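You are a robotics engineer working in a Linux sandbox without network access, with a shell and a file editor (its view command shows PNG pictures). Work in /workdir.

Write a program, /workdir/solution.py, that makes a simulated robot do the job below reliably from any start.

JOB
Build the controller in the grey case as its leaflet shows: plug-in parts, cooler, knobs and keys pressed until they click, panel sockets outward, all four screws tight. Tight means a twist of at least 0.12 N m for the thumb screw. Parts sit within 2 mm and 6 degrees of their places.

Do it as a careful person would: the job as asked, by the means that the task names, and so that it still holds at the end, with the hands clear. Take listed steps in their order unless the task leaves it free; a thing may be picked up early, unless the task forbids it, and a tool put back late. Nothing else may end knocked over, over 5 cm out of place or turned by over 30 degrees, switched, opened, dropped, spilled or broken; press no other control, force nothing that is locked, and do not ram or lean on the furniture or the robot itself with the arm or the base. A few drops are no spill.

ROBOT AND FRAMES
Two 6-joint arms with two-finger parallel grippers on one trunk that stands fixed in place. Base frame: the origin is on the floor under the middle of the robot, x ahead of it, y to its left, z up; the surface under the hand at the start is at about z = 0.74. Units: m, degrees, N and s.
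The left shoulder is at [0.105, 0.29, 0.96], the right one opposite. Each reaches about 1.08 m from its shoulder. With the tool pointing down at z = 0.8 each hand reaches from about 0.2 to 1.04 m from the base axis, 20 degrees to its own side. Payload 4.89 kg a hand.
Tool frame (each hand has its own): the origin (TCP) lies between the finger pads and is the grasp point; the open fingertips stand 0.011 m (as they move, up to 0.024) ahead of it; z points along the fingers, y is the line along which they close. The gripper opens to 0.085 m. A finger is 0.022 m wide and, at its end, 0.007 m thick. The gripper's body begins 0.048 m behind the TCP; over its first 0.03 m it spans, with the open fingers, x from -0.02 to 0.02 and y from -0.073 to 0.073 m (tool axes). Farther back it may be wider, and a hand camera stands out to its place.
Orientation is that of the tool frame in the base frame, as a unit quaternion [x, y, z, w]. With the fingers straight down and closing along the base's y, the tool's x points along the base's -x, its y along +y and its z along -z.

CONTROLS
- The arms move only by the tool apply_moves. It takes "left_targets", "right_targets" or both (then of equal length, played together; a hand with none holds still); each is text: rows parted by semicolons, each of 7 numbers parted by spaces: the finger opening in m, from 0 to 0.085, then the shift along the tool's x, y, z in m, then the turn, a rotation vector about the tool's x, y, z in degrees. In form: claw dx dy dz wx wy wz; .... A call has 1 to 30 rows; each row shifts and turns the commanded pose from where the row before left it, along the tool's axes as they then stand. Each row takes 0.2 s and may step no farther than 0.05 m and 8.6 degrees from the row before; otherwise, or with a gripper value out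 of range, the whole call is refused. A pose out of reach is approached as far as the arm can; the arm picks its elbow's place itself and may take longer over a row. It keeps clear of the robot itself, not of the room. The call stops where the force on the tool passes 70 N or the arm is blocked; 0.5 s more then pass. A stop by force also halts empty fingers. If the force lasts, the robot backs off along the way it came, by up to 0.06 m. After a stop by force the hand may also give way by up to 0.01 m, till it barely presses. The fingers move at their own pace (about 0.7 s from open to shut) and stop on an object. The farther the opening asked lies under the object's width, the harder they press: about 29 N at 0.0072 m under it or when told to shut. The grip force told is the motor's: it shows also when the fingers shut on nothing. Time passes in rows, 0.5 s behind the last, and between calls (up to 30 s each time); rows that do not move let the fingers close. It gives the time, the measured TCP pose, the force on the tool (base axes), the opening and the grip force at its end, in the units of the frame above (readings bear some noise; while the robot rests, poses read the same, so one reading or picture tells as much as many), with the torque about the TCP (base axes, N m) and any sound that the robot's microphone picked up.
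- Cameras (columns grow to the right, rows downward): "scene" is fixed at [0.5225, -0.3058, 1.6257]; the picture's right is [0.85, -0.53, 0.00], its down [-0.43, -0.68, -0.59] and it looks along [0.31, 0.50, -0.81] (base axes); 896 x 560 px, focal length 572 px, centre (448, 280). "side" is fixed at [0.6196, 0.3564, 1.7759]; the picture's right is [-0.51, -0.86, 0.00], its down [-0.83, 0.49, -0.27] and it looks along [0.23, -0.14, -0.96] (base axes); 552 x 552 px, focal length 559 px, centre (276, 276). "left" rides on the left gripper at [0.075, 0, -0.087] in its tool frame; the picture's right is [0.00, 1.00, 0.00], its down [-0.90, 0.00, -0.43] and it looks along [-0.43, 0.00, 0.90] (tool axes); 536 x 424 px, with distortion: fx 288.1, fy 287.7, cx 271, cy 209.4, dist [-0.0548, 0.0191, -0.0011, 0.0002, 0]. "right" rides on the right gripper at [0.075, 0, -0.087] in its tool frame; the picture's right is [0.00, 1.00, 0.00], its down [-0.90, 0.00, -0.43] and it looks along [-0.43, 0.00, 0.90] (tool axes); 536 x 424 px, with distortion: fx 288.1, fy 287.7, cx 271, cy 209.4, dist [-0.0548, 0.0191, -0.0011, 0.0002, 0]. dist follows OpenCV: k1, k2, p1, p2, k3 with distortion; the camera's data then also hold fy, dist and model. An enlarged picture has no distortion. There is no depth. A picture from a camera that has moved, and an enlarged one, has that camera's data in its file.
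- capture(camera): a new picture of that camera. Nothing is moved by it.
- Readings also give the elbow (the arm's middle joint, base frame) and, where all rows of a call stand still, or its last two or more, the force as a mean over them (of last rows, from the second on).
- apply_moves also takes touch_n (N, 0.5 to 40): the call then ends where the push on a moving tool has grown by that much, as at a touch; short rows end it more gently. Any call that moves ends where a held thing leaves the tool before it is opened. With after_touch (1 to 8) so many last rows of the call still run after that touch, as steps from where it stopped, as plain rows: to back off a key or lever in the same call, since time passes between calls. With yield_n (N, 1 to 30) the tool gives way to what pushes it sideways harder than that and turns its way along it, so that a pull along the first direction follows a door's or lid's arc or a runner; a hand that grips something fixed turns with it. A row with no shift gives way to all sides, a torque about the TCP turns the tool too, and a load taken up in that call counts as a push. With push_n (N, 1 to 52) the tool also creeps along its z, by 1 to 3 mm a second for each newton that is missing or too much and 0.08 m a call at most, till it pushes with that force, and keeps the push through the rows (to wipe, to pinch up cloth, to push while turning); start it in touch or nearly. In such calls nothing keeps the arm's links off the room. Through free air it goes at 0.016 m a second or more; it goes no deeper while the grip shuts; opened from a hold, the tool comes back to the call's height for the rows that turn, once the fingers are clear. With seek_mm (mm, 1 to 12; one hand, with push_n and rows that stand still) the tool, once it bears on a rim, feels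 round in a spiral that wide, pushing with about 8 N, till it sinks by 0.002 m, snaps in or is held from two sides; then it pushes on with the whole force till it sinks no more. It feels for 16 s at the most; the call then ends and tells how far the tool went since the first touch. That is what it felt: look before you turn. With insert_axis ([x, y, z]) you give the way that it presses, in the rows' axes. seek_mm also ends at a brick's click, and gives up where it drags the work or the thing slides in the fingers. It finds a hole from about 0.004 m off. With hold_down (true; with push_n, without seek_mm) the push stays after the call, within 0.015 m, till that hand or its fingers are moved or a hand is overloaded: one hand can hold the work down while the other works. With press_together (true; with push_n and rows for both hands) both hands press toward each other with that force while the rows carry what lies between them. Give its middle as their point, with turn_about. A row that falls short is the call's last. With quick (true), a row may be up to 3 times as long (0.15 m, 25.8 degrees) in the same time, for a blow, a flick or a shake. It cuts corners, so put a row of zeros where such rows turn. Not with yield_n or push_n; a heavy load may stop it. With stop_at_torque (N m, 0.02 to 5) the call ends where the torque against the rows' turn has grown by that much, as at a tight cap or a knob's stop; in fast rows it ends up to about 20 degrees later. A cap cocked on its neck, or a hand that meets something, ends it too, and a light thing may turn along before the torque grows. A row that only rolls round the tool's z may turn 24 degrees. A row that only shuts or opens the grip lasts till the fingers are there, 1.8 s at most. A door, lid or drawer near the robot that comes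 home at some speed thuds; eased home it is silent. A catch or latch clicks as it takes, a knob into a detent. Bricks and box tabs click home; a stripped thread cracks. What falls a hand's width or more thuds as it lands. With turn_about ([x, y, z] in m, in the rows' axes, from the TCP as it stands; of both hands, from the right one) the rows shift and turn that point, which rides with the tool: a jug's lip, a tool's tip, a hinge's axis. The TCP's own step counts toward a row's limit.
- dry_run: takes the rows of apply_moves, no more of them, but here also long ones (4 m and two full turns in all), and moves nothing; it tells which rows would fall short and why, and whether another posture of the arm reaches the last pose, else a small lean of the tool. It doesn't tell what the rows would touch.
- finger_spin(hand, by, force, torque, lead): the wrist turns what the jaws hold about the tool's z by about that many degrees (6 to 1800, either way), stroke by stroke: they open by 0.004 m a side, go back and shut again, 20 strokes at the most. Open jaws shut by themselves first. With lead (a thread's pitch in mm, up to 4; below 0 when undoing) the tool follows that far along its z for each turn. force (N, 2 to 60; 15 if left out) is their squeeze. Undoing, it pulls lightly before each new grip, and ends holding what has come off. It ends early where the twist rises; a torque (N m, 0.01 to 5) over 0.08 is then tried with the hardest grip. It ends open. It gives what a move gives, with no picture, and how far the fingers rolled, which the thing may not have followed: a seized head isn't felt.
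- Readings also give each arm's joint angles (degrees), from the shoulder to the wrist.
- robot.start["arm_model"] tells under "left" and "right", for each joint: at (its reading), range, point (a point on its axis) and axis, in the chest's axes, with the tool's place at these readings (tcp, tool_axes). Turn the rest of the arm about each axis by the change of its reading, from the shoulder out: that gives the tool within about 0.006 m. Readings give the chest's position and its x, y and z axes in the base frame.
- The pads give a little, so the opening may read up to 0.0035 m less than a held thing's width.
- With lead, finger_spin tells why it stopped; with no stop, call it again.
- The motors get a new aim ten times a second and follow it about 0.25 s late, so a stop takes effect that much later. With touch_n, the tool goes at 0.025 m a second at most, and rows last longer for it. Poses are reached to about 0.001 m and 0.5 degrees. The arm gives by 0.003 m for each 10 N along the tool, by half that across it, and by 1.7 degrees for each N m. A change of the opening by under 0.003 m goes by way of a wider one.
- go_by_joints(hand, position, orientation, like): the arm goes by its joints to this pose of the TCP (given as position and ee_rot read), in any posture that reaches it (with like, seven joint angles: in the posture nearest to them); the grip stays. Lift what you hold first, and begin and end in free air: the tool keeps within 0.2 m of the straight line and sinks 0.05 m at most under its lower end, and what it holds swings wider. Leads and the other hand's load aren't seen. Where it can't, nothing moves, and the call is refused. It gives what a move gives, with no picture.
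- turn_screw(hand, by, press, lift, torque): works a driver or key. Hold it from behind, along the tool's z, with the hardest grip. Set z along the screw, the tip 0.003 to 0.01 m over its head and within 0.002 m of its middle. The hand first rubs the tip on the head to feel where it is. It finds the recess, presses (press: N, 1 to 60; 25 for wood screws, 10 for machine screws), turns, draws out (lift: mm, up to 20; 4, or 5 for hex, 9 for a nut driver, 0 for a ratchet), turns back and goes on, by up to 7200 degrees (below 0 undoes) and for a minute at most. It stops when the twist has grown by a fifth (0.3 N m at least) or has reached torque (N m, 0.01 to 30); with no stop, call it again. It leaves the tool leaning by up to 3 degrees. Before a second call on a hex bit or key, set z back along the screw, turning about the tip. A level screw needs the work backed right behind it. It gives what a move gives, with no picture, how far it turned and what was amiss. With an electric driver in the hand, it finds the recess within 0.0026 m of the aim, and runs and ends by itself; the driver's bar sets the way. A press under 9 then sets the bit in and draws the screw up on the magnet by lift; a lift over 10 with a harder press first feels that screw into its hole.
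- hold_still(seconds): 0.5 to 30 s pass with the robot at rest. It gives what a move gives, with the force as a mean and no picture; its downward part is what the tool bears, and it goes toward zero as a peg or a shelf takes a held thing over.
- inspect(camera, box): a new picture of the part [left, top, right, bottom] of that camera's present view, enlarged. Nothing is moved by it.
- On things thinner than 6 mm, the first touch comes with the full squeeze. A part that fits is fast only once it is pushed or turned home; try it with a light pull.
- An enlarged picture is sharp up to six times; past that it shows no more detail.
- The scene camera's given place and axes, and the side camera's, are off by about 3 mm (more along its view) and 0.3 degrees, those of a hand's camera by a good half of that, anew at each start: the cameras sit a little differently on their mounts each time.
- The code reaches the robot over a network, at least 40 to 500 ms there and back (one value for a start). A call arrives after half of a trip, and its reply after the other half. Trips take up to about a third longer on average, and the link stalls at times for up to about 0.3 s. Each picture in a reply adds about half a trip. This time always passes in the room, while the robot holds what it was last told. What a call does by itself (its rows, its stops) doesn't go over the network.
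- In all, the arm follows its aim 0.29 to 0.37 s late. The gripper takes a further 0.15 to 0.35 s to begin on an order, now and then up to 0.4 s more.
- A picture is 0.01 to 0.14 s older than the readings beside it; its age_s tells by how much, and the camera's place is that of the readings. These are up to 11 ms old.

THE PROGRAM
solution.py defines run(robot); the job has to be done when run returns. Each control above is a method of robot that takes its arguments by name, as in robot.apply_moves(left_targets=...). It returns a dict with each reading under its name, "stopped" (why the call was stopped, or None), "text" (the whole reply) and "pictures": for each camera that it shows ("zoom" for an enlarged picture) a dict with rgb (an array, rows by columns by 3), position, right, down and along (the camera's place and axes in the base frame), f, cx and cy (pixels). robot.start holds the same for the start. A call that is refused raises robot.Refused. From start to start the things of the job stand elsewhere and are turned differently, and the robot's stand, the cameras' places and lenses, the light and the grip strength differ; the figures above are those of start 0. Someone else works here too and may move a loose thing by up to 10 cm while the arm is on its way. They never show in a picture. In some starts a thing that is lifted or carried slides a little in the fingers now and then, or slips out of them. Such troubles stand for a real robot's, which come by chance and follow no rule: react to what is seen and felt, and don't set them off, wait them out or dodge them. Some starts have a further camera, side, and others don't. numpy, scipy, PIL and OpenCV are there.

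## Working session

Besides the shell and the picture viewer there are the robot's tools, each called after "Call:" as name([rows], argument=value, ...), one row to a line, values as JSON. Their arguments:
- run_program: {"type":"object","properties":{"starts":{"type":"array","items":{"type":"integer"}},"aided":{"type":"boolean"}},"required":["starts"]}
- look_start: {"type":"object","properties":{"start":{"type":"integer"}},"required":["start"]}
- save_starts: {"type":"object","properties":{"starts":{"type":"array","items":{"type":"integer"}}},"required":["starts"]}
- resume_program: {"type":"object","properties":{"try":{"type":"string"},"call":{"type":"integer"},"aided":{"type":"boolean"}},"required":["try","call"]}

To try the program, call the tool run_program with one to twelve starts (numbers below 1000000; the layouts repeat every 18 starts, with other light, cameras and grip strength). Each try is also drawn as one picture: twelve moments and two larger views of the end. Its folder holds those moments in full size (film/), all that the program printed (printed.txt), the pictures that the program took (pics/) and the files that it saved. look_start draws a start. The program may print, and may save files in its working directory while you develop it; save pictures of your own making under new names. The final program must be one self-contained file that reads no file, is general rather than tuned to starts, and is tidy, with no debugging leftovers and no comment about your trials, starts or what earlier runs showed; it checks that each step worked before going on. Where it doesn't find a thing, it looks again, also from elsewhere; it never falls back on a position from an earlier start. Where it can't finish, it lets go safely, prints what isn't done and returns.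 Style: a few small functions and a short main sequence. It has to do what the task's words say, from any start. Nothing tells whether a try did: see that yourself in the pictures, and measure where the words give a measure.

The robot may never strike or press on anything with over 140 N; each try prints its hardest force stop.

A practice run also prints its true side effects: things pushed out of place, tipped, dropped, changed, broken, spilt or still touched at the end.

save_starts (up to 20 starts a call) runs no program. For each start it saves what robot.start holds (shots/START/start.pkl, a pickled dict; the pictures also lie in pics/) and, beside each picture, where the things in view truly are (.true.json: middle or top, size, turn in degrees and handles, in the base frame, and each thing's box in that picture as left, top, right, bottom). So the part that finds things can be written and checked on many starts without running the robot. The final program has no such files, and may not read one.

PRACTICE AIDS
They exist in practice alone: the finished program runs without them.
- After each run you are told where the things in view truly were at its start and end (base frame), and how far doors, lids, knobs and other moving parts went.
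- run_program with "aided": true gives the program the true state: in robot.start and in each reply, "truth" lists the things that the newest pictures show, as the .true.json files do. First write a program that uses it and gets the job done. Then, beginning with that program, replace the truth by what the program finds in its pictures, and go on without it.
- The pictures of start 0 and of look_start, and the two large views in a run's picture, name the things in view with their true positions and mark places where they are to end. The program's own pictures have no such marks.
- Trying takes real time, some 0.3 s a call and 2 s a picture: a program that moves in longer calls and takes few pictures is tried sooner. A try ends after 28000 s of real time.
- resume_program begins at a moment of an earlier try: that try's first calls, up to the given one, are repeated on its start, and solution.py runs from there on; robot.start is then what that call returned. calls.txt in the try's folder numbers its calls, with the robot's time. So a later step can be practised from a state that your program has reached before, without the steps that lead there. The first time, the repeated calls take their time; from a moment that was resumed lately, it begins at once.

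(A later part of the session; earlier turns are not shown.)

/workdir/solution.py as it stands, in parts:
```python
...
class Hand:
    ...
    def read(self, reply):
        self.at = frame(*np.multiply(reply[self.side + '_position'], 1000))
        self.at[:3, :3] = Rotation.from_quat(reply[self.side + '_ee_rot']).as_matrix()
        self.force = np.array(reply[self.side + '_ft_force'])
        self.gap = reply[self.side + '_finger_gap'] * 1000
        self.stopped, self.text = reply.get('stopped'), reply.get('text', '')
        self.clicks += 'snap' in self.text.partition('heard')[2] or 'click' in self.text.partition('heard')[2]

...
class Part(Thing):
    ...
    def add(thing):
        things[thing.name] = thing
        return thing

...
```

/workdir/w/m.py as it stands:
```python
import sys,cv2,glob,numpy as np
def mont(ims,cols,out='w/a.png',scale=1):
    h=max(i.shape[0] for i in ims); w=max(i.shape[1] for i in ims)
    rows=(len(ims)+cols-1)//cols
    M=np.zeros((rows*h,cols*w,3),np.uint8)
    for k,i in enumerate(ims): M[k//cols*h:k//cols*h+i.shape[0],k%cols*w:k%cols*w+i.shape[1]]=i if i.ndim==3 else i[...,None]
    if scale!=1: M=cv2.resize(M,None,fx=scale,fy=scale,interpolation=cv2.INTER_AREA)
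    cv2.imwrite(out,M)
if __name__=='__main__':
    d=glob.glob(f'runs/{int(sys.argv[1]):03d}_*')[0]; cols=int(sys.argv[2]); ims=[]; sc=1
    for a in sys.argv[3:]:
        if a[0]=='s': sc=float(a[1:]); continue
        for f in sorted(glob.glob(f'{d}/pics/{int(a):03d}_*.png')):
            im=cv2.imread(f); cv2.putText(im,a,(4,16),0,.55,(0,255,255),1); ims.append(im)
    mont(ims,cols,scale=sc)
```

```bash
cd /workdir && cat s/c_model.py s/d_see.py s/e_find.py
```

```text
# ---------------------------------------------------------------- the things

QUARTERS = list(itertools.product((1, -1), repeat=2))
SHAFTS = [(-54, 51.3), (-17, 47.3), (17, 47.3), (54, 51.3)]
SOCKETS = [(-56, 32, 29.6), (54, 32, 21.6), (-56, -4, 19.6)]

BOARD = (rim(0, 0, 0, 164, 104) + solid(0, 0, 164, 104, -1.6, 0) +
         rim(0, -6, 15, 29.1, 18.9) + solid(0, -6, 29.4, 19.4, 0, 14.8) + rim(52, -5, 2, 17.4, 17.4) +
         join(circle(s * 75, s * 45, 0, 4.26, 1) + circle(s * 75, s * 45, 0, 2.4, -1) +
              rim(s * 16, 31, 7.2, 8.1, 33.6, 1) + solid(s * 16, 31, 8, 33.6, 0, 7.2) for s in (1, -1)) +
         join(rim(x, y, 7.2, w, 13.6) + rim(x, y, 0, w, 13.6) + solid(x, y, w, 13.6, 0, 7.2) for x, y, w in SOCKETS) +
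         join(circle(x, -36, top, 1.33) + solid(x, -36, 9, 9, 0, top - 7) +
              rim(x, -36, 8, 12.8, 12.8) + solid(x, -36, 12.8, 12.8, 0, 8) for x, top in SHAFTS))

CASE = (solid(0, 0, 200, 148, 0, 5) + rim(89.6, 0, 19.3, 12.6, 46.2) + solid(84.3, 0, 2, 46, 0, 19.3) +
        join(line((s * 100, -74, 48), (s * 100, 74, 48)) + line((s * 96, -54, 48), (s * 96, 54, 48)) +
             line((-84, s * 74, 5), (84, s * 74, 5)) + solid(s * 98, 0, 4, 148, 0, 48) for s in (1, -1)) +
        join(circle(s * 92, t * 60, 48, 2.4, -1) + circle(s * 75, t * 45, 10.5, 4.9) + solid(s * 92, t * 64, 16, 20, 0, 48) +
             line((s * 84, t * 54, 48), (s * 84, t * 67, 48)) + line((s * 84, t * 54, 48), (s * 96, t * 54, 48)) +
             line((s * 84, t * 74, 48), (s * 100, t * 74, 48)) + line((s * 84, t * 67.1, 48), (s * 96, t * 67.1, 48)) +
             line((s * 84, t * 74, 5), (s * 84, t * 74, 48)) for s, t in QUARTERS))

COVER = (rim(0, 0, 0, 200, 148) + solid(0, 0, 200, 148, -4, 0) + rim(0, 12, 16, 70, 26, 1) +
         rim(0, 12, 0, 83.4, 39.4, -1) + rim(0, 12, 16, 83, 39) + solid(0, 12, 83, 39, 0, 15.8) +
         join(circle(s * 92, t * 60, 0, 2.45, -1) for s, t in QUARTERS) +
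         join(circle(x, -36, 0, 5.15, -1) for x, _ in SHAFTS))

BATTERY = (pillow(28.7, 14.8, -24.6, 0, 5) + block(0, 0, 15.6, 7.9, -30.6, -24.6) +
           join(line((-9, s * 7.5, z), (9, s * 7.5, z)) + line((s * 14.5, -3, z), (s * 14.5, 3, z))
                for s in (1, -1) for z in (-11.5, -14.1)))
BRICK = block(0, 0, 31.6, 19.2, -18.8, 0) + rim(0, 0, 0, 23.9, 12.9, 1) + block(0, 0, 23.7, 7.6, -24.7, -18.8)
RELAY = block(0, 0, 20.6, 15.2, -22.9, 0) + rim(0, 0, 0, 5.9, 9.9, 1) + block(0, 0, 13.5, 8, -28.7, -22.9)
CARD = block(0, 0, 2.3, 35.7, -21.9, 0) + block(0, 0, 7.7, 17.6, -14.7, -4.2) + block(0, 0, 2.2, 27.4, -27.4, -21.9)
FAN = block(0, 0, 9.7, 39.8, -39.9, 0) + (
    circle(0, 0, 4.85, 18.9) + circle(0, 0, -4.85, 18.9) + circle(0, 0, 4.4, 7.6, 1) +
    rim(0, 0, -4.85, 1.6, 37) + rim(0, 0, -4.85, 37, 1.6)).at(frame(z=-20, pitch=90))
COOLER = (block(0, 0, 21.7, 21.7, -22, -18.5) + solid(0, 0, 21.6, 21.5, -18.5, -0.2) +
          join(rim(x, 0, 0, 1.2, 21.7, 1) + join(line((x + s * 0.6, t * 10.85, -18.5), (x + s * 0.6, t * 10.85, 0))
                                                 for s, t in QUARTERS) for x in np.linspace(-10.25, 10.25, 6)) +
          join(drum(s * 16, 0, 4.55, -21.9, -18) + circle(s * 16, 0, -18, 1.74, -1) for s in (1, -1)))
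SCREW = drum(0, 0, 7.5, -11.8, 0, 0.4) + drum(0, 0, 1.8, -21, -11.8)
KNOB = drum(0, 0, 9.9, -17, 0, 0.3) + circle(0, 0, 0, 6.83, 1) + circle(0, 0, -17, 3, 1)
KEY = drum(0, 0, 7.2, -12.7, 0, 0.3) + circle(0, 0, -4.2, 7.5) + circle(0, 0, -12.7, 3.1, 1)


def panel(places, width, height, z, side):
    sockets = join(block(x, 0, width, height, 1.25, 6.3) + rim(x, 0, 6.3, width - 5.3, height - 4, -1) for x in places)
    return block(0, 0, 186.6, 2.5, -42, 0) + sockets.at(frame(z=z, roll=-90 * side))


def pad(width, depth):
    return rim(0, 0, 0, width, depth) + solid(0, 0, width, depth, -13, 0)


def stand(width, depth):
    return solid(0, 0, width, depth, 0, 4) + join(solid(s * (width / 2 - 5), 0, 10, depth, 0, 14) for s in (1, -1))


SAME = (np.eye(4),)
HALF_TURNS = (frame(), frame(yaw=180))
ALL_ROUND = tuple(frame(yaw=yaw) for yaw in range(0, 360, 30))
FAN_TURNS = tuple(frame(z=-20, roll=roll) @ frame(z=20) for roll in range(0, 360, 90))


@dataclass(eq=False)
class Thing:
    """Something on the bench. It lies at offset in the frame of its base, or of the robot if it has none.

    A thing that stands alone is sought by its colour, in a plan drawn at the given level above the table.
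    """
    name: str
    shape: Shape
    size: tuple = None
    colour: str = None
    level: float = 0
    base: object = None
    offset: np.ndarray = None

    @property
    def pose(self):
        return self.base.pose @ self.offset if self.base else self.offset

    @property
    def root(self):
        return self.base.root if isinstance(self.base, Thing) else self


@dataclass(eq=False)
class Part(Thing):
    """A thing that waits at home, a thing and a pose on it, to be built in at seat in its host's frame.

    grasp is the tool's pose on it, width what the fingers then span, top its height between them, lead the
    height over the seat at which it meets its guides, and alike the turns that leave it as it is.
    """
    home: tuple = None
    host: Thing = None
    seat: np.ndarray = None
    grasp: np.ndarray = None
    width: float = 0
    top: float = 0
    lead: float = 0
    alike: tuple = SAME
    latches: bool = True
    stands: bool = True
    astray: bool = False
    pinch: tuple = None

    @property
    def home_pose(self):
        return self.home[0].pose @ self.home[1]


def make_things():
    """All things by name, with the parts in the leaflet's order."""
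    things = {}

    def add(thing):
        things[thing.name] = thing
        return thing

    def part(name, shape, home, host, seat, width, depth, lead, alike=SAME, side=90, x=0, y=0, **more):
        base, offset = (None, None) if 'size' in more else home
        return add(Part(name, shape, base=base, offset=offset, home=home, host=host, seat=seat, width=width,
                        grasp=tool(x, y, tip(width) - depth, side), lead=lead, alike=alike, **more))

    case = add(Thing('case', CASE, (200, 148), 'grey'))
    left = add(Thing('parts pad', pad(150, 180), (150, 180), 'pink', 13))
    right = add(Thing('panel pad', pad(210, 140), (210, 140), 'pink', 13))
    board = part('board', BOARD, (add(Thing('board stand', stand(114, 84))), frame(z=15.9)), case, frame(z=12), 30, -4, 9,
                 y=-6, top=15, latches=False, size=(164, 104), colour='green', level=15.9)
    part('battery', BATTERY, (left, frame(48, 7.7, 25.1)), board, frame(54, 32, 32.2), 29, 16, 7, HALF_TURNS)
    part('power brick', BRICK, (left, frame(0, 7.7, 19.2)), board, frame(-56, 32, 26.2), 32, 14, 7, HALF_TURNS)
    part('relay', RELAY, (left, frame(-48, 7.7, 23.3, 90)), board, frame(-56, -4, 30.2), 21, 16, 7, HALF_TURNS)
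    for name, x, socket in ('red card', 0, 16), ('blue card', -48, -16):
        part(name, CARD, (left, frame(x, 61.7, 22.1)), board, frame(socket, 31, 29.2), 8, 16, 7, HALF_TURNS, stands=False)
    part('fan', FAN, (left, frame(48, 61.7, 30)), case, frame(90.5, 0, 45), 40, 18, 15, FAN_TURNS, 0, -8.3, latches=False)
    part('cooler', COOLER, (left, frame(-38, -50, 22.1)), board, frame(52, -5, 24), 22, 12, 8, HALF_TURNS)
    for name, shape, y, groove in (('black panel', panel((-45, 45), 29.9, 11, -19.4, 1), 50.2, 69.8),
                                   ('blue panel', panel((-55, -25, 25, 55), 16, 9.6, -18.2, -1), 10.8, -69.8)):
        part(name, shape, (right, frame(0.8, y, 32)), case, frame(0, groove, 47), 2.5, 14, 43, side=0,
             latches=False, stands=False)
    cover = part('cover', COVER, (add(Thing('cover stand', stand(124, 110))), frame(z=18.2)), case, frame(z=52), 40, -3, 16,
                 side=0, y=12, top=16, latches=False, size=(200, 148), colour='grey', level=18.2)
    for i, (s, t) in enumerate([(-1, 1), (1, -1), (1, 1), (-1, -1)]):
        part(f'screw {i + 1}', SCREW, (right, frame(34 * i - 87.2, -40.4, 12.3)), cover, frame(s * 92, t * 60, 12),
             16, 9, 10, ALL_ROUND, latches=False, stands=False)
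    for name, x, shaft in ('left knob', 50.7, -54), ('right knob', 87.6, 54):
        part(name, KNOB, (right, frame(x, -40.4, 17.3)), cover, frame(shaft, -36, 18.5), 21, 11, 11, ALL_ROUND, 0)
    for name, x, shaft in ('red key', 52, 17), ('green key', 14, -17):
        part(name, KEY, (left, frame(x, -50, 13.1)), cover, frame(shaft, -36, 14), 15, 9, 7, ALL_ROUND)
    return things


# ---------------------------------------------------------------- seeing

MOUNT = np.array([[0, -0.9027, -0.4302, 75], [1, 0, 0, 0], [0, -0.4302, 0.9027, -87], [0, 0, 0, 1]])
FLAT = np.array([10, 10, 0, 0, 0, 5])
Fit = namedtuple('Fit', 'pose error share count')


class Picture:
    """One undistorted picture of the hand's camera."""

    def __init__(self, data, gap):
        self.image = cv2.GaussianBlur(np.asarray(data['rgb'], np.float32), (0, 0), 0.8)
        self.pose = frame(*np.multiply(data['position'], 1000))
        self.pose[:3, :3] = Rotation.from_matrix(np.transpose([data['right'], data['down'], data['along']])).as_matrix()
        self.focal, self.centre = data['f'], np.array([data['cx'], data['cy']]) - 0.5
        self.tool = self.pose @ inv(MOUNT)
        self.fingers = gripper(gap).at(self.tool)

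    def project(self, points, error):
        """Pixels of the points; error holds the mount's shift and turn and the focal length's excess in per cent."""
        seen = carried(inv(self.pose @ twist(error[:6])), points)
        return seen[:, :2] / np.maximum(seen[:, 2:], 1) * self.focal * (1 + error[6] / 100) + self.centre

    def shows(self, points, error, around):
        pixels = self.project(points, error)
        inside = ((pixels > 5) & (pixels < np.array(self.image.shape[1::-1]) - 6)).all(1)
        inside[inside] = ~(around + self.fingers).hides(points[inside], self.pose[:3, 3])
        return inside

    def sample(self, pixels):
        return cv2.remap(self.image, pixels.astype(np.float32), None, cv2.INTER_LINEAR, borderMode=cv2.BORDER_REPLICATE)


def profiles(picture, shape, pose, error, around, span):
    """For the visible samples: the contrast across the edge at each half pixel up to span away, and how far
    the edge moves across itself with each of the pose's six and the camera's seven numbers."""
    edges = shape.facing(carried(inv(pose), picture.pose[:3, 3]))
    edges = edges[picture.shows(carried(pose, edges[:, :3]), error, around + shape.at(pose))]
    if not len(edges):
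        return np.zeros((0, 4 * span + 1)), np.zeros((0, 13))

    def project(points, step):
        return picture.project(carried(pose @ twist(step[:6]), points), error + step[6:])

    pixels = project(edges[:, :3], np.zeros(13))
    along = project(edges[:, :3] + 0.1 * edges[:, 3:6], np.zeros(13)) - pixels
    along /= norm(along, axis=1)[:, None]
    across = np.c_[along[:, 1], -along[:, 0]]
    rates = np.transpose([((project(edges[:, :3], step) - pixels) * across).sum(1) * 100 for step in np.eye(13) / 100])
    offsets = np.arange(-2 * span - 1, 2 * span + 2)[:, None] / 2
    colour = sum(picture.sample((pixels + k * along)[:, None] + offsets * across[:, None]) for k in (-2, 0, 2)) / 3
    change = colour[:, 2:] - colour[:, :-2]
    return norm(change, axis=2) * (edges[:, 6:7] * change.sum(2) >= 0), rates


def peaks(contrast):
    """The offset in pixels and the height of each profile's peak, near ones preferred."""
    n, rows = contrast.shape[1], np.arange(len(contrast))
    inner = contrast[:, 1:-1]
    is_peak = (inner >= contrast[:, :-2]) & (inner >= contrast[:, 2:])
    k = (np.sqrt(inner) * is_peak * np.exp(-np.linspace(-1, 1, n - 2) ** 2)).argmax(1) + 1
    a, b, c = contrast[rows, k - 1], contrast[rows, k], contrast[rows, k + 1]
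    shift = np.clip((a - c) / np.minimum(a - 2 * b + c, -1e-6), -1, 1) / 2
    return (k + shift - n // 2) / 2, b * is_peak[rows, k - 1]


def best_step(contrast, rates, reach, free):
    """Tries a grid of steps that move the edges by up to reach pixels; gives the one that meets most contrast."""
    gains = np.maximum(np.percentile(abs(rates[:, free]), 90, axis=0), 0.5)
    grid = np.zeros((21 ** len(free), 13))
    grid[:, free] = np.array(list(itertools.product(np.linspace(-reach, reach, 21), repeat=len(free)))) / gains
    strength = cv2.GaussianBlur(np.sqrt(np.minimum(contrast, 25)), (0, 0), reach / 6, sigmaY=0.01)
    n = contrast.shape[1]
    k = np.clip(np.rint(2 * grid @ rates.T).astype(int) + n // 2, 0, n - 1)
    return grid[strength[np.arange(len(rates)), k].sum(1).argmax()]


def fit(pictures, shape, pose, error, around=Shape(), doubt=FLAT, reach=0, spans=(5, 3, 3, 3)):
    """Lays the shape's edges on the pictures, after a search of up to reach pixels.

    doubt holds the spread of the pose's six numbers and, to calibrate, of the camera's seven.
    Gives the pose, the camera's error, the share of the visible samples that lie on an edge, and their number.
    """
    doubt = np.r_[doubt, np.zeros(13 - len(doubt))]
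    total, share = np.zeros(13), 0
    for i, span in enumerate([2 * reach] * (reach > 0) + list(spans)):
        found = [profiles(p, shape, pose, error, around, span) for p in pictures]
        contrast, rates = (np.concatenate(part) for part in zip(*found))
        if len(rates) < 12:
            return Fit(pose, error, 0, 0)
        if reach and i == 0:
            some = slice(None, None, len(rates) // 400 + 1)
            step = best_step(contrast[some], rates[some], reach, [k for k in np.argsort(-doubt[:6])[:3] if doubt[k]])
        else:
            offset, height = peaks(contrast)
            step, scaled = np.zeros(13), rates * doubt
            for _ in range(6):
                weight = np.clip(height / 6 - 0.3, 0, 1) / (1 + ((offset - rates @ step) * 5 / span) ** 2)
                normal = scaled.T * weight
                step = doubt * np.linalg.solve(normal @ scaled + np.eye(13), normal @ offset - total / (doubt + 1e-9))
            share = np.mean((abs(offset - rates @ step) < span / 3) & (height > 3))
        pose, error, total = pose @ twist(step[:6]), error + step[6:], total + step
    return Fit(pose, error, share, len(rates))


PLAN = np.stack(np.meshgrid(np.arange(500, 1100, 3), np.arange(-300, 700, 3)), -1)


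def plan(pictures, error, z):
    """The bench from straight above, each spot taken from the nearest picture that shows it."""
    points = np.c_[PLAN.reshape(-1, 2), np.full(PLAN.size // 2, z)]
    image, nearest = np.zeros((len(points), 3), np.float32), np.full(len(points), np.inf)
    for picture in pictures:
        distance = norm(points - picture.pose[:3, 3], axis=1)
        use = picture.shows(points, error, Shape()) & (distance < nearest)
        image[use] = picture.sample(picture.project(points, error).reshape(PLAN.shape)).reshape(-1, 3)[use]
        nearest[use] = distance[use]
    return image.reshape(*PLAN.shape[:2], 3)


def colours(image):
    r, g, b = np.moveaxis(image + 1, -1, 0)
    return {'pink': r > 1.2 * g, 'green': (g > 1.06 * r) & (g > 1.04 * b),
            'grey': (r < 1.15 * g) & (b < 1.18 * r) & (g < 1.3 * r) & (g > 2)}


def likely_places(mask, size, z):
    """The few poses at which a rectangle of this size best covers the mask and has little of it around."""
    x, y = np.meshgrid(*[np.arange(-48, 49) * 3.0] * 2)
    yaws, scores = np.arange(-150, -29, 3), []
    for c, s in zip(np.cos(np.radians(yaws)), np.sin(np.radians(yaws))):
        out = np.maximum(abs(c * x + s * y) - size[0] / 2, abs(c * y - s * x) - size[1] / 2)
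        kernel = np.select([out < -15, out < 0, out < 15], [0.5, 1, -1]).astype(np.float32)
        scores.append(cv2.filter2D(mask.astype(np.float32), -1, kernel, borderType=cv2.BORDER_CONSTANT))
    best, turn = np.max(scores, 0), np.argmax(scores, 0)
    for _ in range(3):
        spot = np.unravel_index(best.argmax(), best.shape)
        yield frame(*PLAN[spot], z, yaws[turn[spot]])
        best[norm(PLAN - PLAN[spot], axis=2) < 90] = -np.inf


def change(before, after, error, z):
    """A plan of how much each spot differs between two pictures from the same place."""
    def excess(a, b):
        return norm(np.maximum(np.maximum(a - cv2.dilate(b, None), cv2.erode(b, None) - a), 0), axis=2)

    a, b = (plan([picture], error, z) for picture in (before, after))
    seen = cv2.erode(np.uint8(a.any(2) & b.any(2)), np.ones((9, 9))) > 0
    a, b = (cv2.GaussianBlur(image * 130 / np.median(image[seen]), (0, 0), 1) for image in (a, b))
    return np.sqrt(np.clip(np.maximum(excess(a, b), excess(b, a)) - 6, 0, 60)) * seen


def hot_spots(heat, radius):
    """The middles of the patches of about this radius, the hottest first."""
    heat = cv2.GaussianBlur(heat, (0, 0), radius / 7)
    while heat.max() > 0.25:
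        spot = PLAN[np.unravel_index(heat.argmax(), heat.shape)]
        yield spot
        heat[norm(PLAN - spot, axis=2) < radius + 12] = 0


def edge_maps(picture, cell):
    """How well each spot, in cells of so many pixels, lies on an edge of each of twelve directions."""
    dy, dx = np.gradient(picture.image, axis=(0, 1))
    slopes = [norm(dx * np.sin(a) - dy * np.cos(a), axis=2) for a in np.radians(np.arange(0, 180, 15, np.float32))]
    maps = []
    for k in range(12):
        edge = cv2.dilate(np.maximum(slopes[k] - 1.5 * slopes[k - 6] - 0.3, 0), np.ones((int(cell) | 1,) * 2))
        small = cv2.resize(edge / (edge + 3), None, fx=1 / cell, fy=1 / cell, interpolation=cv2.INTER_AREA)
        maps.append(cv2.GaussianBlur(small, (0, 0), 1))
    return np.array(maps) - 0.5 * np.mean(maps, axis=0)


def likely_turns(part):
    """Turns about the part's middle, in even steps, with those left out that look the same."""
    middle, radius = part.shape.bounds()
    round_part = part.alike is ALL_ROUND
    for tilt in range(0, 31 if part.size else 181, 15 if round_part or part.size else 30):
        level = tilt % 180 == 0
        spins = 1 if round_part or level else 4 * int(np.ceil(3 * np.sin(np.radians(tilt))))
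        for spin in np.linspace(0, 360, spins, endpoint=False)[:(spins + 1) // 2 if part.alike is HALF_TURNS else None]:
            for yaw in range(0, 1 if round_part and level else 360, 15 if radius < 50 else 6):
                yield frame(yaw=yaw, roll=tilt) @ frame(yaw=spin) @ frame(*-middle)


def search(pictures, shape, turns, places, room, error, cell):
    """For each turn of the shape, the place at which its edges best meet those of the pictures; gives the best.

    room tells how far the shape may reach down from each place.
    """
    middle, views, found = places.mean(0), [], []
    for picture in pictures:
        pixels = cell * picture.focal / carried(inv(picture.pose), middle)[2]
        spots = np.rint((picture.project(places, error) + 0.5) / pixels - 0.5).astype(int)
        maps = np.pad(edge_maps(picture, pixels), ((0, 0), (250, 250), (250, 250)))
        windows = np.lib.stride_tricks.sliding_window_view(maps, np.ptp(spots, axis=0)[::-1] + 1, axis=(1, 2))
        views.append((picture, pixels, windows, spots.min(0) + 250, (spots - spots.min(0)).T))
    for turn in turns:
        placed = shape.at(frame(*middle) @ turn)
        score = np.where(middle[2] - placed.edges[:, 2].min() < room, 0.0, -9)
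        for picture, pixels, windows, corner, spots in views:
            edges = placed.facing(picture.pose[:3, 3])
            edges = edges[~placed.hides(edges[:, :3], picture.pose[:3, 3])]
            edges = edges[::len(edges) // 150 + 1]
            at = picture.project(edges[:, :3], error)
            along = picture.project(edges[:, :3] + edges[:, 3:6], error) - at
            k = np.rint(np.degrees(np.arctan2(along[:, 1], along[:, 0])) / 15).astype(int) % 12
            x, y = (np.rint((at - picture.project(middle[None], error)) / pixels).astype(int) + corner).T
            score += windows[k, y, x].mean(0)[spots[1], spots[0]]
        found.append((score.max(), places[score.argmax()], turn))
    best = []
    for _, place, turn in sorted(found, key=lambda entry: -entry[0]):
        if len(best) < 18 and sum(norm(place - other) < 5 * cell for other, _ in best) < 8:
            best.append((place, turn))
    return [frame(*place) @ turn for place, turn in best]


def best_fit(pictures, part, guesses, error, around, accept):
    """Fits the part from each guess, and the best once more turned over each way; gives the best that is accepted."""
    centre = frame(*part.shape.bounds()[0])
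    shape = part.shape.at(inv(centre))

    def best(poses):
        fits = [fit(pictures, shape, pose @ centre, error, around, [5, 5, 5, 12, 12, 12], spans=(14, 10, 7, 5, 4, 4))
                for pose in poses]
        fits = [found._replace(pose=found.pose @ inv(centre)) for found in fits]
        return max(filter(accept, fits), key=lambda found: found.count * (found.share - 0.4), default=None)

    found = best(guesses)
    flips = frame(), frame(yaw=180), frame(pitch=180), frame(roll=180)
    return found and (best([found.pose @ centre @ flip @ inv(centre) for flip in flips]) or found)


def looks_red(pictures, part, pose, error):
    points = carried(pose, part.shape.skin(3))
    seen = np.concatenate([picture.sample(picture.project(points, error)[None])[0] for picture in pictures])
    return np.median(seen[:, 0] / (seen[:, 1] + 1)) > 1.15


class Relief:
    """How high things stand over each square millimetre of the bench."""
    CORNER = np.array([450, -350])

    def __init__(self, shape, table):
        self.table, self.heights = table, np.full((1100, 750), table, np.float32)
        self.heights[:, LEAFLET - self.CORNER[0]:] += 100
        cube = list(itertools.product((0.5, -0.5), repeat=3))
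        for points in sorted((carried(box, cube) for box in shape.boxes), key=lambda points: points[:, 2].max()):
            outline = cv2.convexHull(np.int32(np.rint(points[:, :2]) - self.CORNER))
            cv2.fillConvexPoly(self.heights, outline, float(points[:, 2].max()))
        self.grown = {0: self.heights}

    def under(self, points, margin=0):
        """The greatest height within the margin around each point; with a margin below zero, the least."""
        if margin not in self.grown:
            disc = cv2.getStructuringElement(cv2.MORPH_ELLIPSE, (2 * abs(margin) + 1,) * 2)
            self.grown[margin] = (cv2.dilate if margin > 0 else cv2.erode)(self.heights, disc)
        cells = np.clip(np.rint(points[..., :2]).astype(int) - self.CORNER, 0, (749, 1099))
        return self.grown[margin][cells[..., 1], cells[..., 0]]

    def clears(self, poses, width, opening):
        """For which of these tool poses the gripper, closing from the opening to the width, touches nothing."""
        free = poses[:, 2, 2] < -0.45
        for points, margin, rise in gripper_skin(round(width), round(opening)):
            placed = points @ poses[free, :3, :3].transpose(0, 2, 1) + poses[free, None, :3, 3]
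            free[free] = (placed[..., 2] > self.under(placed, margin) + rise).all(1)
        return free

    def reaches(self, pose):
        arm = posture(pose)
        return arm.short < -3 and abs(arm.roll) < 168 and arm.forearm[2] > self.under(arm.forearm, 30) + 70


def sight(pictures, bench, part, spot):
    """The part's best fit near the spot in these pictures, or None."""
    middle, radius = part.shape.bounds()
    cell, span = np.clip(radius / 14, 1, 4), 24 + 0.35 * radius
    relief, across = bench.relief(part, fixed=True), np.arange(-span, span, cell)
    levels = np.arange(bench.table + 3, relief.under(spot, 40) + 30, 2 * cell)
    places = np.stack(np.meshgrid(spot[0] + across, spot[1] + across, levels), -1).reshape(-1, 3)
    twins = [carried(other.pose, other.shape.bounds()[0]) for other in bench.parts
             if other is not part and 0.7 < other.shape.bounds()[1] / radius < 1.4]

    def vacant(points):
        return np.all([norm(points - twin, axis=-1) > 6 for twin in twins], axis=0)

    def accept(found):
        return found.share > 0.4 and found.count > 100 and vacant(carried(found.pose, middle)) and (
            part.shape not in (CARD, KEY) or looks_red(pictures, part, found.pose, bench.error) == ('red' in part.name))

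    room = (places[:, 2] + 2 * cell - relief.under(places, -int(radius / 2))) * vacant(places)
    guesses = search(pictures, part.shape, likely_turns(part), places, room, bench.error, cell)
    guesses += [pose for pose in (part.pose, part.home_pose, part.host.pose @ part.seat) if norm(pose[:2, 3] - spot) < span + 15]
    return best_fit(pictures, part, guesses, bench.error, bench.around(part), accept)
```

```bash
cd /workdir && cat s/f_bench.py s/fa_plan.py; cat w/lg w/lc w/ed.py w/off.py; ls runs | tail -5
```

```text
class Bench:
    """The two hands and what is known about the things in front of them."""

    def __init__(self, robot):
        self.robot, self.things = robot, make_things()
        self.hand, self.helper = Hand(robot, 'left'), Hand(robot, 'right')
        self.parts = [thing for thing in self.things.values() if isinstance(thing, Part)]
        self.error, self.table, self.overviews, self.trail = np.zeros(7), TABLE, [], []

    def whole(self, thing):
        """The thing's shape with all that is on it."""
        return thing.shape + join(self.whole(t).at(t.offset) for t in self.things.values() if t.base is thing)

    def around(self, thing):
        """All else that may hide the thing."""
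        return join(Shape(boxes=t.shape.boxes).at(t.pose) for t in self.things.values()
                    if t is not thing and t.root.offset is not None)

    def relief(self, part, fixed=False):
        """The relief of all but the part; if fixed, also without the parts that stand loose."""
        return Relief(join(t.shape.at(t.pose) for t in self.things.values() if t is not part and not
                           (fixed and t in self.parts and t.base is not t.host)), self.table)

    def picture(self, points=None):
        """A picture of the hand's camera, enlarged to those of the points that are in view."""
        low, high = np.zeros(2), np.array([536, 424])
        if points is not None:
            seen = carried(inv(self.hand.at @ MOUNT), points)
            pixels = seen[:, :2] / np.maximum(seen[:, 2:], 1) * 288 + (271, 209)
            pixels = np.clip(pixels, 0, (536, 330))
            half = high / 2 * np.clip(max((np.ptp(pixels, axis=0) + 30) / high), 0.25, 1)
            middle = np.clip((pixels.min(0) + pixels.max(0)) / 2, half, high - half)
            low, high = middle - half, middle + half
        reply = self.robot.inspect(camera='left', box=[int(v) for v in (*low, *high)])
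        return Picture(reply['pictures']['zoom'], self.hand.gap)

    def travel(self, goal, opening=None):
        """Goes up, across above all things, and to the goal, without rolling the wrist past its end."""
        hand, safe = self.hand, self.table + 135
        way = [raised(pose, max(0, safe - pose[2, 3])) for pose in (hand.aim, goal)]
        yaws = [arm.roll + arm.heading for arm in map(posture, way)]
        if np.ptp(yaws) > 150:
            way.insert(1, tool(*(way[0] + way[1])[:3, 3] / 2, np.mean(yaws)))
        elif norm(goal[:2, 3] - hand.aim[:2, 3]) < 15 and norm(between(hand.aim, goal)[3:]) < 10:
            way = []
        hand.opening = hand.opening if opening is None else opening
        poses = [within_reach(pose) for pose in path([hand.aim, *way, goal], 40)]
        if not play({hand: poses + poses[-1:]}):
            raise Trouble('the arm was stopped on its way')
        if norm(between(hand.aim, hand.at)[:3]) > 6:
            hand.aim = hand.at
            hand.move(poses[-1], rest=1)

    def survey(self, *things):
        """Finds these things afresh in pictures from high above; looks from elsewhere if one is missed."""
        for x, z, lean in (700, 390, 3), (640, 400, 12), (740, 330, -2):
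            pictures = []
            for y in sorted((450, 180, -60), key=lambda y: y * np.sign(180 - self.hand.at[1, 3])):
                self.travel(tool(x, y, self.table + z, 0, lean))
                pictures.append(self.picture())
            masks = colours(plan(pictures, self.error, self.table + 13))
            things = [thing for thing in things if not self.find(thing, pictures, masks[thing.colour])]
            if not things:
                return
        raise Trouble(f'the {things[0].name} is not to be seen')

    def find(self, thing, pictures, mask):
        for guess in likely_places(mask, thing.size, self.table + thing.level):
            pose, _, share, _ = fit(pictures, self.whole(thing), guess, self.error, self.around(thing), reach=12)
            if share > 0.6:
                thing.offset = pose
                return True
        return False

    def calibrate(self):
        """Learns how the camera sits on the hand, and the table's height, from four views of the board."""
        board, pictures = self.things['board'], []
        for yaw, lean, distance in (-90, 15, 230), (0, -10, 200), (90, 15, 230), (150, -5, 260):
            self.travel(viewpoint(carried(board.pose, (0, 0, 5)), yaw, lean, distance))
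            pictures.append(self.picture(board.shape.at(board.pose).edges[:, :3]))
        doubt = [10, 10, 3, 0, 0, 5, 2, 2, 2, 0.3, 0.3, 0.3, 0.6]
        pose, error, share, _ = fit(pictures, board.shape, board.pose, self.error, doubt=doubt, spans=(14, 10, 7, 5, 3, 3, 3))
        if share < 0.8:
            raise Trouble('the board does not look as it should')
        rise = pose[2, 3] - board.pose[2, 3]
        for thing in self.things.values():
            if thing.size:
                thing.offset = raised(thing.offset, rise)
        board.offset, self.error, self.table = pose, error, self.table + rise
        for part in self.parts:
            if part.size:
                part.home[0].offset = part.pose @ inv(part.home[1])

    def look(self, thing, reach=14):
        """Corrects the thing's pose by a close picture; tells whether the thing is there."""
        picture = self.picture(thing.shape.at(thing.pose).edges[:, :3])
        pose, _, share, _ = fit([picture], thing.shape, thing.pose, self.error, self.around(thing), reach=reach)
        if share > 0.55:
            moved = thing.root if thing.base is getattr(thing, 'host', None) else thing
            moved.offset = moved.offset @ inv(moved.pose) @ pose @ inv(thing.pose) @ moved.pose
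        return share > 0.55

    def hover(self, thing, spot, opening=None):
        """Goes to the spot, given in the thing's frame, and makes sure that the thing is still there."""
        for _ in range(3):
            self.travel(thing.pose @ spot, opening)
            if self.look(thing):
                return
            self.survey(thing.root)
        raise Trouble(f'the {thing.name} is not where it was seen')

    def overview(self):
        """Two pictures of the whole bench, always from the same places."""
        pictures = {}
        for y in sorted((425, 125), key=lambda y: abs(y - self.hand.at[1, 3])):
            self.travel(tool(790, y, self.table + 390, -90), 85)
            self.hand.move(rest=1)
            pictures[y] = self.picture()
        return pictures

    def close_ups(self, point, radius):
        """Pictures of what lies within the radius around the point, from five sides."""
        pictures, arm = [], posture(tool(*point)).heading
        for yaw, lean in (-85, -20), (-95, 12), (5, 15), (105, 12), (160, -3):
            self.travel(viewpoint(point, arm + yaw, lean, 200 + 0.7 * radius), 85)
            pictures.append(self.picture(point + radius * np.r_[np.eye(3), -np.eye(3)]))
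        return pictures

    def likely_spots(self, part):
        """Where the part was let go, where the bench has changed since it was at home, then all around its home."""
        yield carried(part.pose, part.shape.bounds()[0])[:2]
        now, home, radius = self.overview(), part.home_pose[:2, 3], part.shape.bounds()[1]
        levels, distance = self.relief(part, fixed=True).under(PLAN).ravel() + 8, norm(PLAN - home, axis=2)
        for before in self.overviews[::-1]:
            heat = np.maximum(*[change(before[y], now[y], self.error, levels) for y in now])
            if heat[distance < radius].mean() > 0.5 or before is self.overviews[0]:
                break
        yield from itertools.islice(hot_spots(heat * np.exp(-distance / 600), radius), 7)
        ring = np.reshape(np.meshgrid(*[np.arange(-2, 3) * (40 + 0.5 * radius)] * 2), (2, -1)).T
        yield from (home + step for step in sorted(ring, key=norm) if norm(step) < 115)

    def locate(self, part):
        """Looks closely at one spot after the other till it has the part's pose."""
        radius, relief, fits = part.shape.bounds()[1], self.relief(part, fixed=True), []
        for i, spot in enumerate(self.likely_spots(part)):
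            pictures = self.close_ups(np.r_[spot, min(relief.under(spot), self.table + 52) + 10], 28 + 1.1 * radius)
            fits += filter(None, [sight(pictures, self, part, spot)])
            best = max(fits, key=lambda found: found.share, default=None)
            if best and best.share > 0.62 - 0.03 * i:
                part.base, part.offset = None, best.pose
                return
        raise DeadEnd(f'the {part.name} is nowhere to be seen')


def viewpoint(point, yaw, lean, distance):
    """The tool's pose whose camera looks at the point from this distance."""
    pose = tool(0, 0, 0, yaw, lean)
    return frame(*(point - carried(pose @ MOUNT, (0, 0, distance)))) @ pose


# ---------------------------------------------------------------- planning for a part that lies astray

Pinch = namedtuple('Pinch', 'grasp width opening worth rest', defaults=[0, None])
WAYS_UP = [frame(), frame(roll=90), frame(roll=-90), frame(pitch=90), frame(pitch=-90), frame(roll=180)]


def pinches(part):
    """All ways to take the part from above between two parallel faces, with how well they hold."""
    skin, middle = part.shape.skin(1.2), part.shape.bounds()[0]
    axes = [*(ALL_ROUND[:6] if part.alike is ALL_ROUND else ALL_ROUND[:6:3]), frame(roll=90)]
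    for turn in (axis @ frame(pitch=angle) for axis in axes for angle in range(0, 360, 5)):
        down = -(part.pose @ turn)[2, 2]
        if down < 0.47 or abs((part.pose @ turn)[2, 1]) > 0.65:
            continue
        points, centre = carried(inv(turn), skin), carried(inv(turn), middle)
        for x in centre[0] + np.linspace(-1, 1, 11) * min(np.ptp(points[:, 0]) / 2, 80):
            beside, y, z = (points[abs(points[:, 0] - x) < 16] - (x, 0, 0)).T
            under = abs(beside) < 12.5
            for depth in z[under].min() + np.r_[3:12, 12:26:2]:
                spanned, pads = y[under & (z < depth + 1)], (abs(beside) < 10.5) & (z < depth - 0.3)
                low, high = spanned.min(), spanned.max()
                sides = pads & (y < low + 0.4), pads & (y > high - 0.4)
                contact, touched = min(map(np.count_nonzero, sides)), sides[0] | sides[1]
                on_slope = 1 < np.ptp(y[z < depth + 6]) - (high - low) < 12
                if contact >= 10 and high - low < 60 and not on_slope:
                    lever = norm([x + beside[touched].mean() - centre[0], z[touched].mean() - centre[2]])
                    grasp = turn @ frame(x, (low + high) / 2, depth - tip(high - low))
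                    for side, (room, bonus) in itertools.product(HALF_TURNS, ((9, 10), (4, 0))):
                        worth = 4 * np.sqrt(min(contact, 100)) - 0.5 * lever + 15 * down + bonus
                        yield Pinch(grasp @ side, high - low, high - low + room, worth)


def free_pinches(relief, where, options):
    """Those of the pinches for which there is room with the part in this pose, the best first."""
    free, key = [], lambda pinch: (round(pinch.width), round(pinch.opening))
    for size, lot in itertools.groupby(sorted(options, key=key), key):
        lot = list(lot)
        poses = where @ np.array([pinch.grasp for pinch in lot])
        for back in 0, 10, 25:
            room = relief.clears(poses @ frame(z=-back), *size)
            lot, poses = list(itertools.compress(lot, room)), poses[room]
        free += [pinch for pinch, pose in zip(lot, poses) if relief.reaches(pose)]
    return sorted(free, key=lambda pinch: -pinch.worth)


def usual_pinch(part):
    return Pinch(part.grasp, part.width, part.width + 7, rest=part.home_pose)


def free_spots(relief):
    """The five widest patches of bare mat within easy reach."""
    bare = (relief.under(PLAN) < relief.table + 1) & (abs(PLAN - (750, 230)) < (170, 350)).all(2)
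    room = cv2.distanceTransform(np.uint8(bare), cv2.DIST_L2, 3) - norm(PLAN - SHOULDER[:2], axis=2) / 60
    for _ in range(5):
        spot = PLAN[np.unravel_index(room.argmax(), room.shape)]
        room[norm(PLAN - spot, axis=2) < 50] = -np.inf
        yield spot


def resting_places(relief, part):
    """Poses to put the part down in: first the upright ones, then those on its side, then those upside down."""
    skin, middle = part.shape.skin(20), part.shape.bounds()[0]
    ranks, spots = ([], [], []), list(free_spots(relief))
    for way in WAYS_UP:
        rank = 1 - round(max((way @ turn)[2, 2] for turn in part.alike))
        lying = frame(*-carried(way, middle)[:2], relief.table - carried(way, skin)[:, 2].min()) @ way
        if rank or part.stands:
            ranks[rank].extend(frame(*spot) @ turn @ lying for spot in spots for turn in ALL_ROUND)
    if not part.stands:
        ranks[0].extend(part.home_pose @ turn for turn in part.alike)
    return [np.array(rests) for rests in ranks if rests]


def free_rest(relief, rests, pinch):
    """The first of the rests in which the fingers lie level and the arm has room, or None."""
    rests = rests[abs((rests @ pinch.grasp)[:, 2, 1]) < 0.2]
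    rests = rests[relief.clears(rests @ pinch.grasp, pinch.width, pinch.width + 8)]
    return next((rest for rest in rests if relief.reaches(rest @ pinch.grasp) and
                 abs(posture(rest @ pinch.grasp).roll) < 140), None)


def best_pinch(relief, part):
    """The usual pinch if there is room for it, else the one that brings the part nearest to upright, else None."""
    usual = usual_pinch(part)
    upright = [usual._replace(grasp=turn @ part.grasp, worth=-abs(posture(part.pose @ turn @ part.grasp).roll))
               for turn in part.alike if (part.pose @ turn)[2, 2] > 0.75]
    for pinch in free_pinches(relief, part.pose, upright):
        part.offset = part.offset @ pinch.grasp @ inv(part.grasp)
        return usual
    options = [] if part.size else free_pinches(relief, part.pose, pinches(part))
    if 'panel' in part.name:
        return next((pinch for pinch in options if abs(pinch.grasp[0, 2]) < 0.65), None)
    for rests, pinch in itertools.product(resting_places(relief, part), options):
        rest = free_rest(relief, rests, pinch)
        if rest is not None:
            return pinch._replace(rest=rest)
    return None


def best_drag(relief, part):
    """A pose of the shut fingers on the part and a shift that draws it into the open, or None."""
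    skin, (middle, radius) = carried(part.pose, part.shape.skin(3)), part.shape.bounds()
    sample = [] if part.size else sorted(pinches(part), key=lambda pinch: -pinch.worth)[:2000:7]
    shifts = []
    for way in (frame(yaw=heading(part.pose) + yaw)[:3, 0] for yaw in range(0, 360, 30)):
        for distance in range(5, 125, 5):
            moved = skin + distance * way
            if (relief.under(moved, -1) > moved[:, 2] + 2).mean() > (relief.under(skin, -1) > skin[:, 2] + 2).mean() + 0.002:
                break
            x, y, _ = moved.mean(0)
            if distance % 20 == 0 and 620 < x < 940 and -120 < y < 560:
                pinchable = bool(free_pinches(relief, frame(*(distance - 8) * way) @ part.pose, sample))
                bare = np.mean(relief.under(moved, 14) < relief.table + 1)
                shifts.append((100 * pinchable + 60 * bare - 0.1 * distance - 0.1 * abs(x - 760), distance * way))
    for _, shift in sorted(shifts, key=lambda pair: -pair[0]):
        for along, lean, yaw in itertools.product((0, 0.4, -0.4, 0.7, -0.7), (0, 30), range(-150, 151, 30)):
            point = carried(part.pose, middle + (along * radius, 0, 0))
            top = skin[norm(skin[:, :2] - point[:2], axis=1) < 8, 2].max(initial=0)
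            poses = np.array([tool(*point[:2] + k * shift[:2], top, yaw, lean) @ frame(z=-tip(0) - lean / 6)
                              for k in np.linspace(0, 1, 9)])
            if relief.clears(poses, 0, 0).all() and all(map(relief.reaches, poses[::8])):
                return poses[0], shift
    return None
#!/bin/bash
# lg run [from] [to]: compact log
cd /workdir; awk -v a=${2:-0} -v b=${3:-99999} '{n=substr($1,2)+0; if (n>=a && n<=b) print}' runs/$1*/log.txt | sed -E 's/the force on the tool changed by as much as was asked; the commanded pose now lies on the row.s line, as far along as the tool got/TOUCH/; s/ +/ /g; s/\[ /[/g; s/apply_ //' | cut -c1-${W:-260}
#!/bin/bash
cd /workdir; W=420 w/lg "$@" | grep -v '\] e \[' | grep -v '\] \. [0-9]* \[[^{]* g [0-9.]*/[0-9]*$' | grep -v "'push_n': 1}" | grep -v "'touch_n': 5} \[.* g [0-9.]*/0$" | sed "s/stopped in row 6 (left hand): //; s/the left tool went since the first touch/went/; s/it sank and bears again, or is held from two sides; the commanded pose is.*/SANK/; s/'hand': 'left', //"
def sub(p,a,b,new):
    p='/workdir/'+p; s=open(p).read(); i=s.index(a); j=s.index(b,i) if b else len(s); open(p,'w').write(s[:i]+new+s[j:])
def rep(p,a,new,n=1):
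    p='/workdir/'+p; s=open(p).read(); assert a in s,a; assert n==0 or s.count(a)==n,(a,s.count(a)); open(p,'w').write(s.replace(a,new))
import glob,json,sys,os,time
sys.path.insert(0,'/workdir/w')
for _f in sorted(glob.glob('/workdir/s/[a-e]_*.py')): exec(open(_f).read())
from m import mont
np.set_printoptions(precision=2,suppress=True,linewidth=200)
def pics(d,gaps=None):
    out=[]
    for i,f in enumerate(sorted(glob.glob(d+'/*_zoom.png'))):
        data=json.load(open(f[:-3]+'json')); data['rgb']=cv2.imread(f)[...,::-1]
        p=Picture(data,gaps(i) if gaps else 0); p.raw=data['rgb'][...,::-1].copy(); p.name=os.path.basename(f)[:3]; out.append(p)
    return out
def true(s,name,z=TABLE):
    t=[x for x in json.load(open(f'/workdir/shots/{s%18}/pics/000_side.true.json'))['things'] if x['name']==name][0]
    return frame(t['centre'][0]*1e3,t['centre'][1]*1e3,z,t['yaw'])
def draw(p,shape,pose,error,around=Shape(),im=None):
    im=p.raw.copy() if im is None else im; S=shape.at(pose); S=Shape(S.facing(p.pose[:3,3]),S.boxes); k=p.shows(S.edges[:,:3],error,around+S)
    if not k.any(): return im
    c,_=profiles(p,shape,pose,error,around,3); o,h=peaks(c)
    for u,oo,hh in zip(p.project(S.edges[k,:3],error),o,h): cv2.circle(im,(int(u[0]*8),int(u[1]*8)),9,(0,255,0) if abs(oo)<1 and hh>3 else (0,0,255),-1,cv2.LINE_AA,3)
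    return im
def xyz(T): return np.r_[T[:3,3],heading(T)]
G13=lambda i:0 if i<9 else 36
CAL=np.array([10,10,3,0,0,5,2,2,2,.3,.3,.3,.6])
021_start41
021_start42
021_start44
021_start47
021_start51
```

```bash
cd /workdir && cat > mk.sh <<'E'
#!/bin/bash
export LC_ALL=C
cd /workdir; cat s/*.py w/harness.py "$@" > solution.py; python3 -c "import ast;ast.parse(open('solution.py').read())"
E
./mk.sh w/t12.py && grep -c "def best_drag" solution.py && python3 - <<'E'
# poor man's pyflakes: names used but never defined
import ast,builtins
src=open('/workdir/solution.py').read(); t=ast.parse(src)
defined=set(dir(builtins))
for n in ast.walk(t):
    if isinstance(n,(ast.FunctionDef,ast.ClassDef)): defined.add(n.name)
    elif isinstance(n,ast.Name) and isinstance(n.ctx,ast.Store): defined.add(n.id)
    elif isinstance(n,ast.arg): defined.add(n.arg)
    elif isinstance(n,ast.alias): defined.add((n.asname or n.name).split('.')[0])
    elif isinstance(n,ast.ExceptHandler) and n.name: defined.add(n.name)
print({n.id for n in ast.walk(t) if isinstance(n,ast.Name) and n.id not in defined})
E
```

```text
1
set()
```

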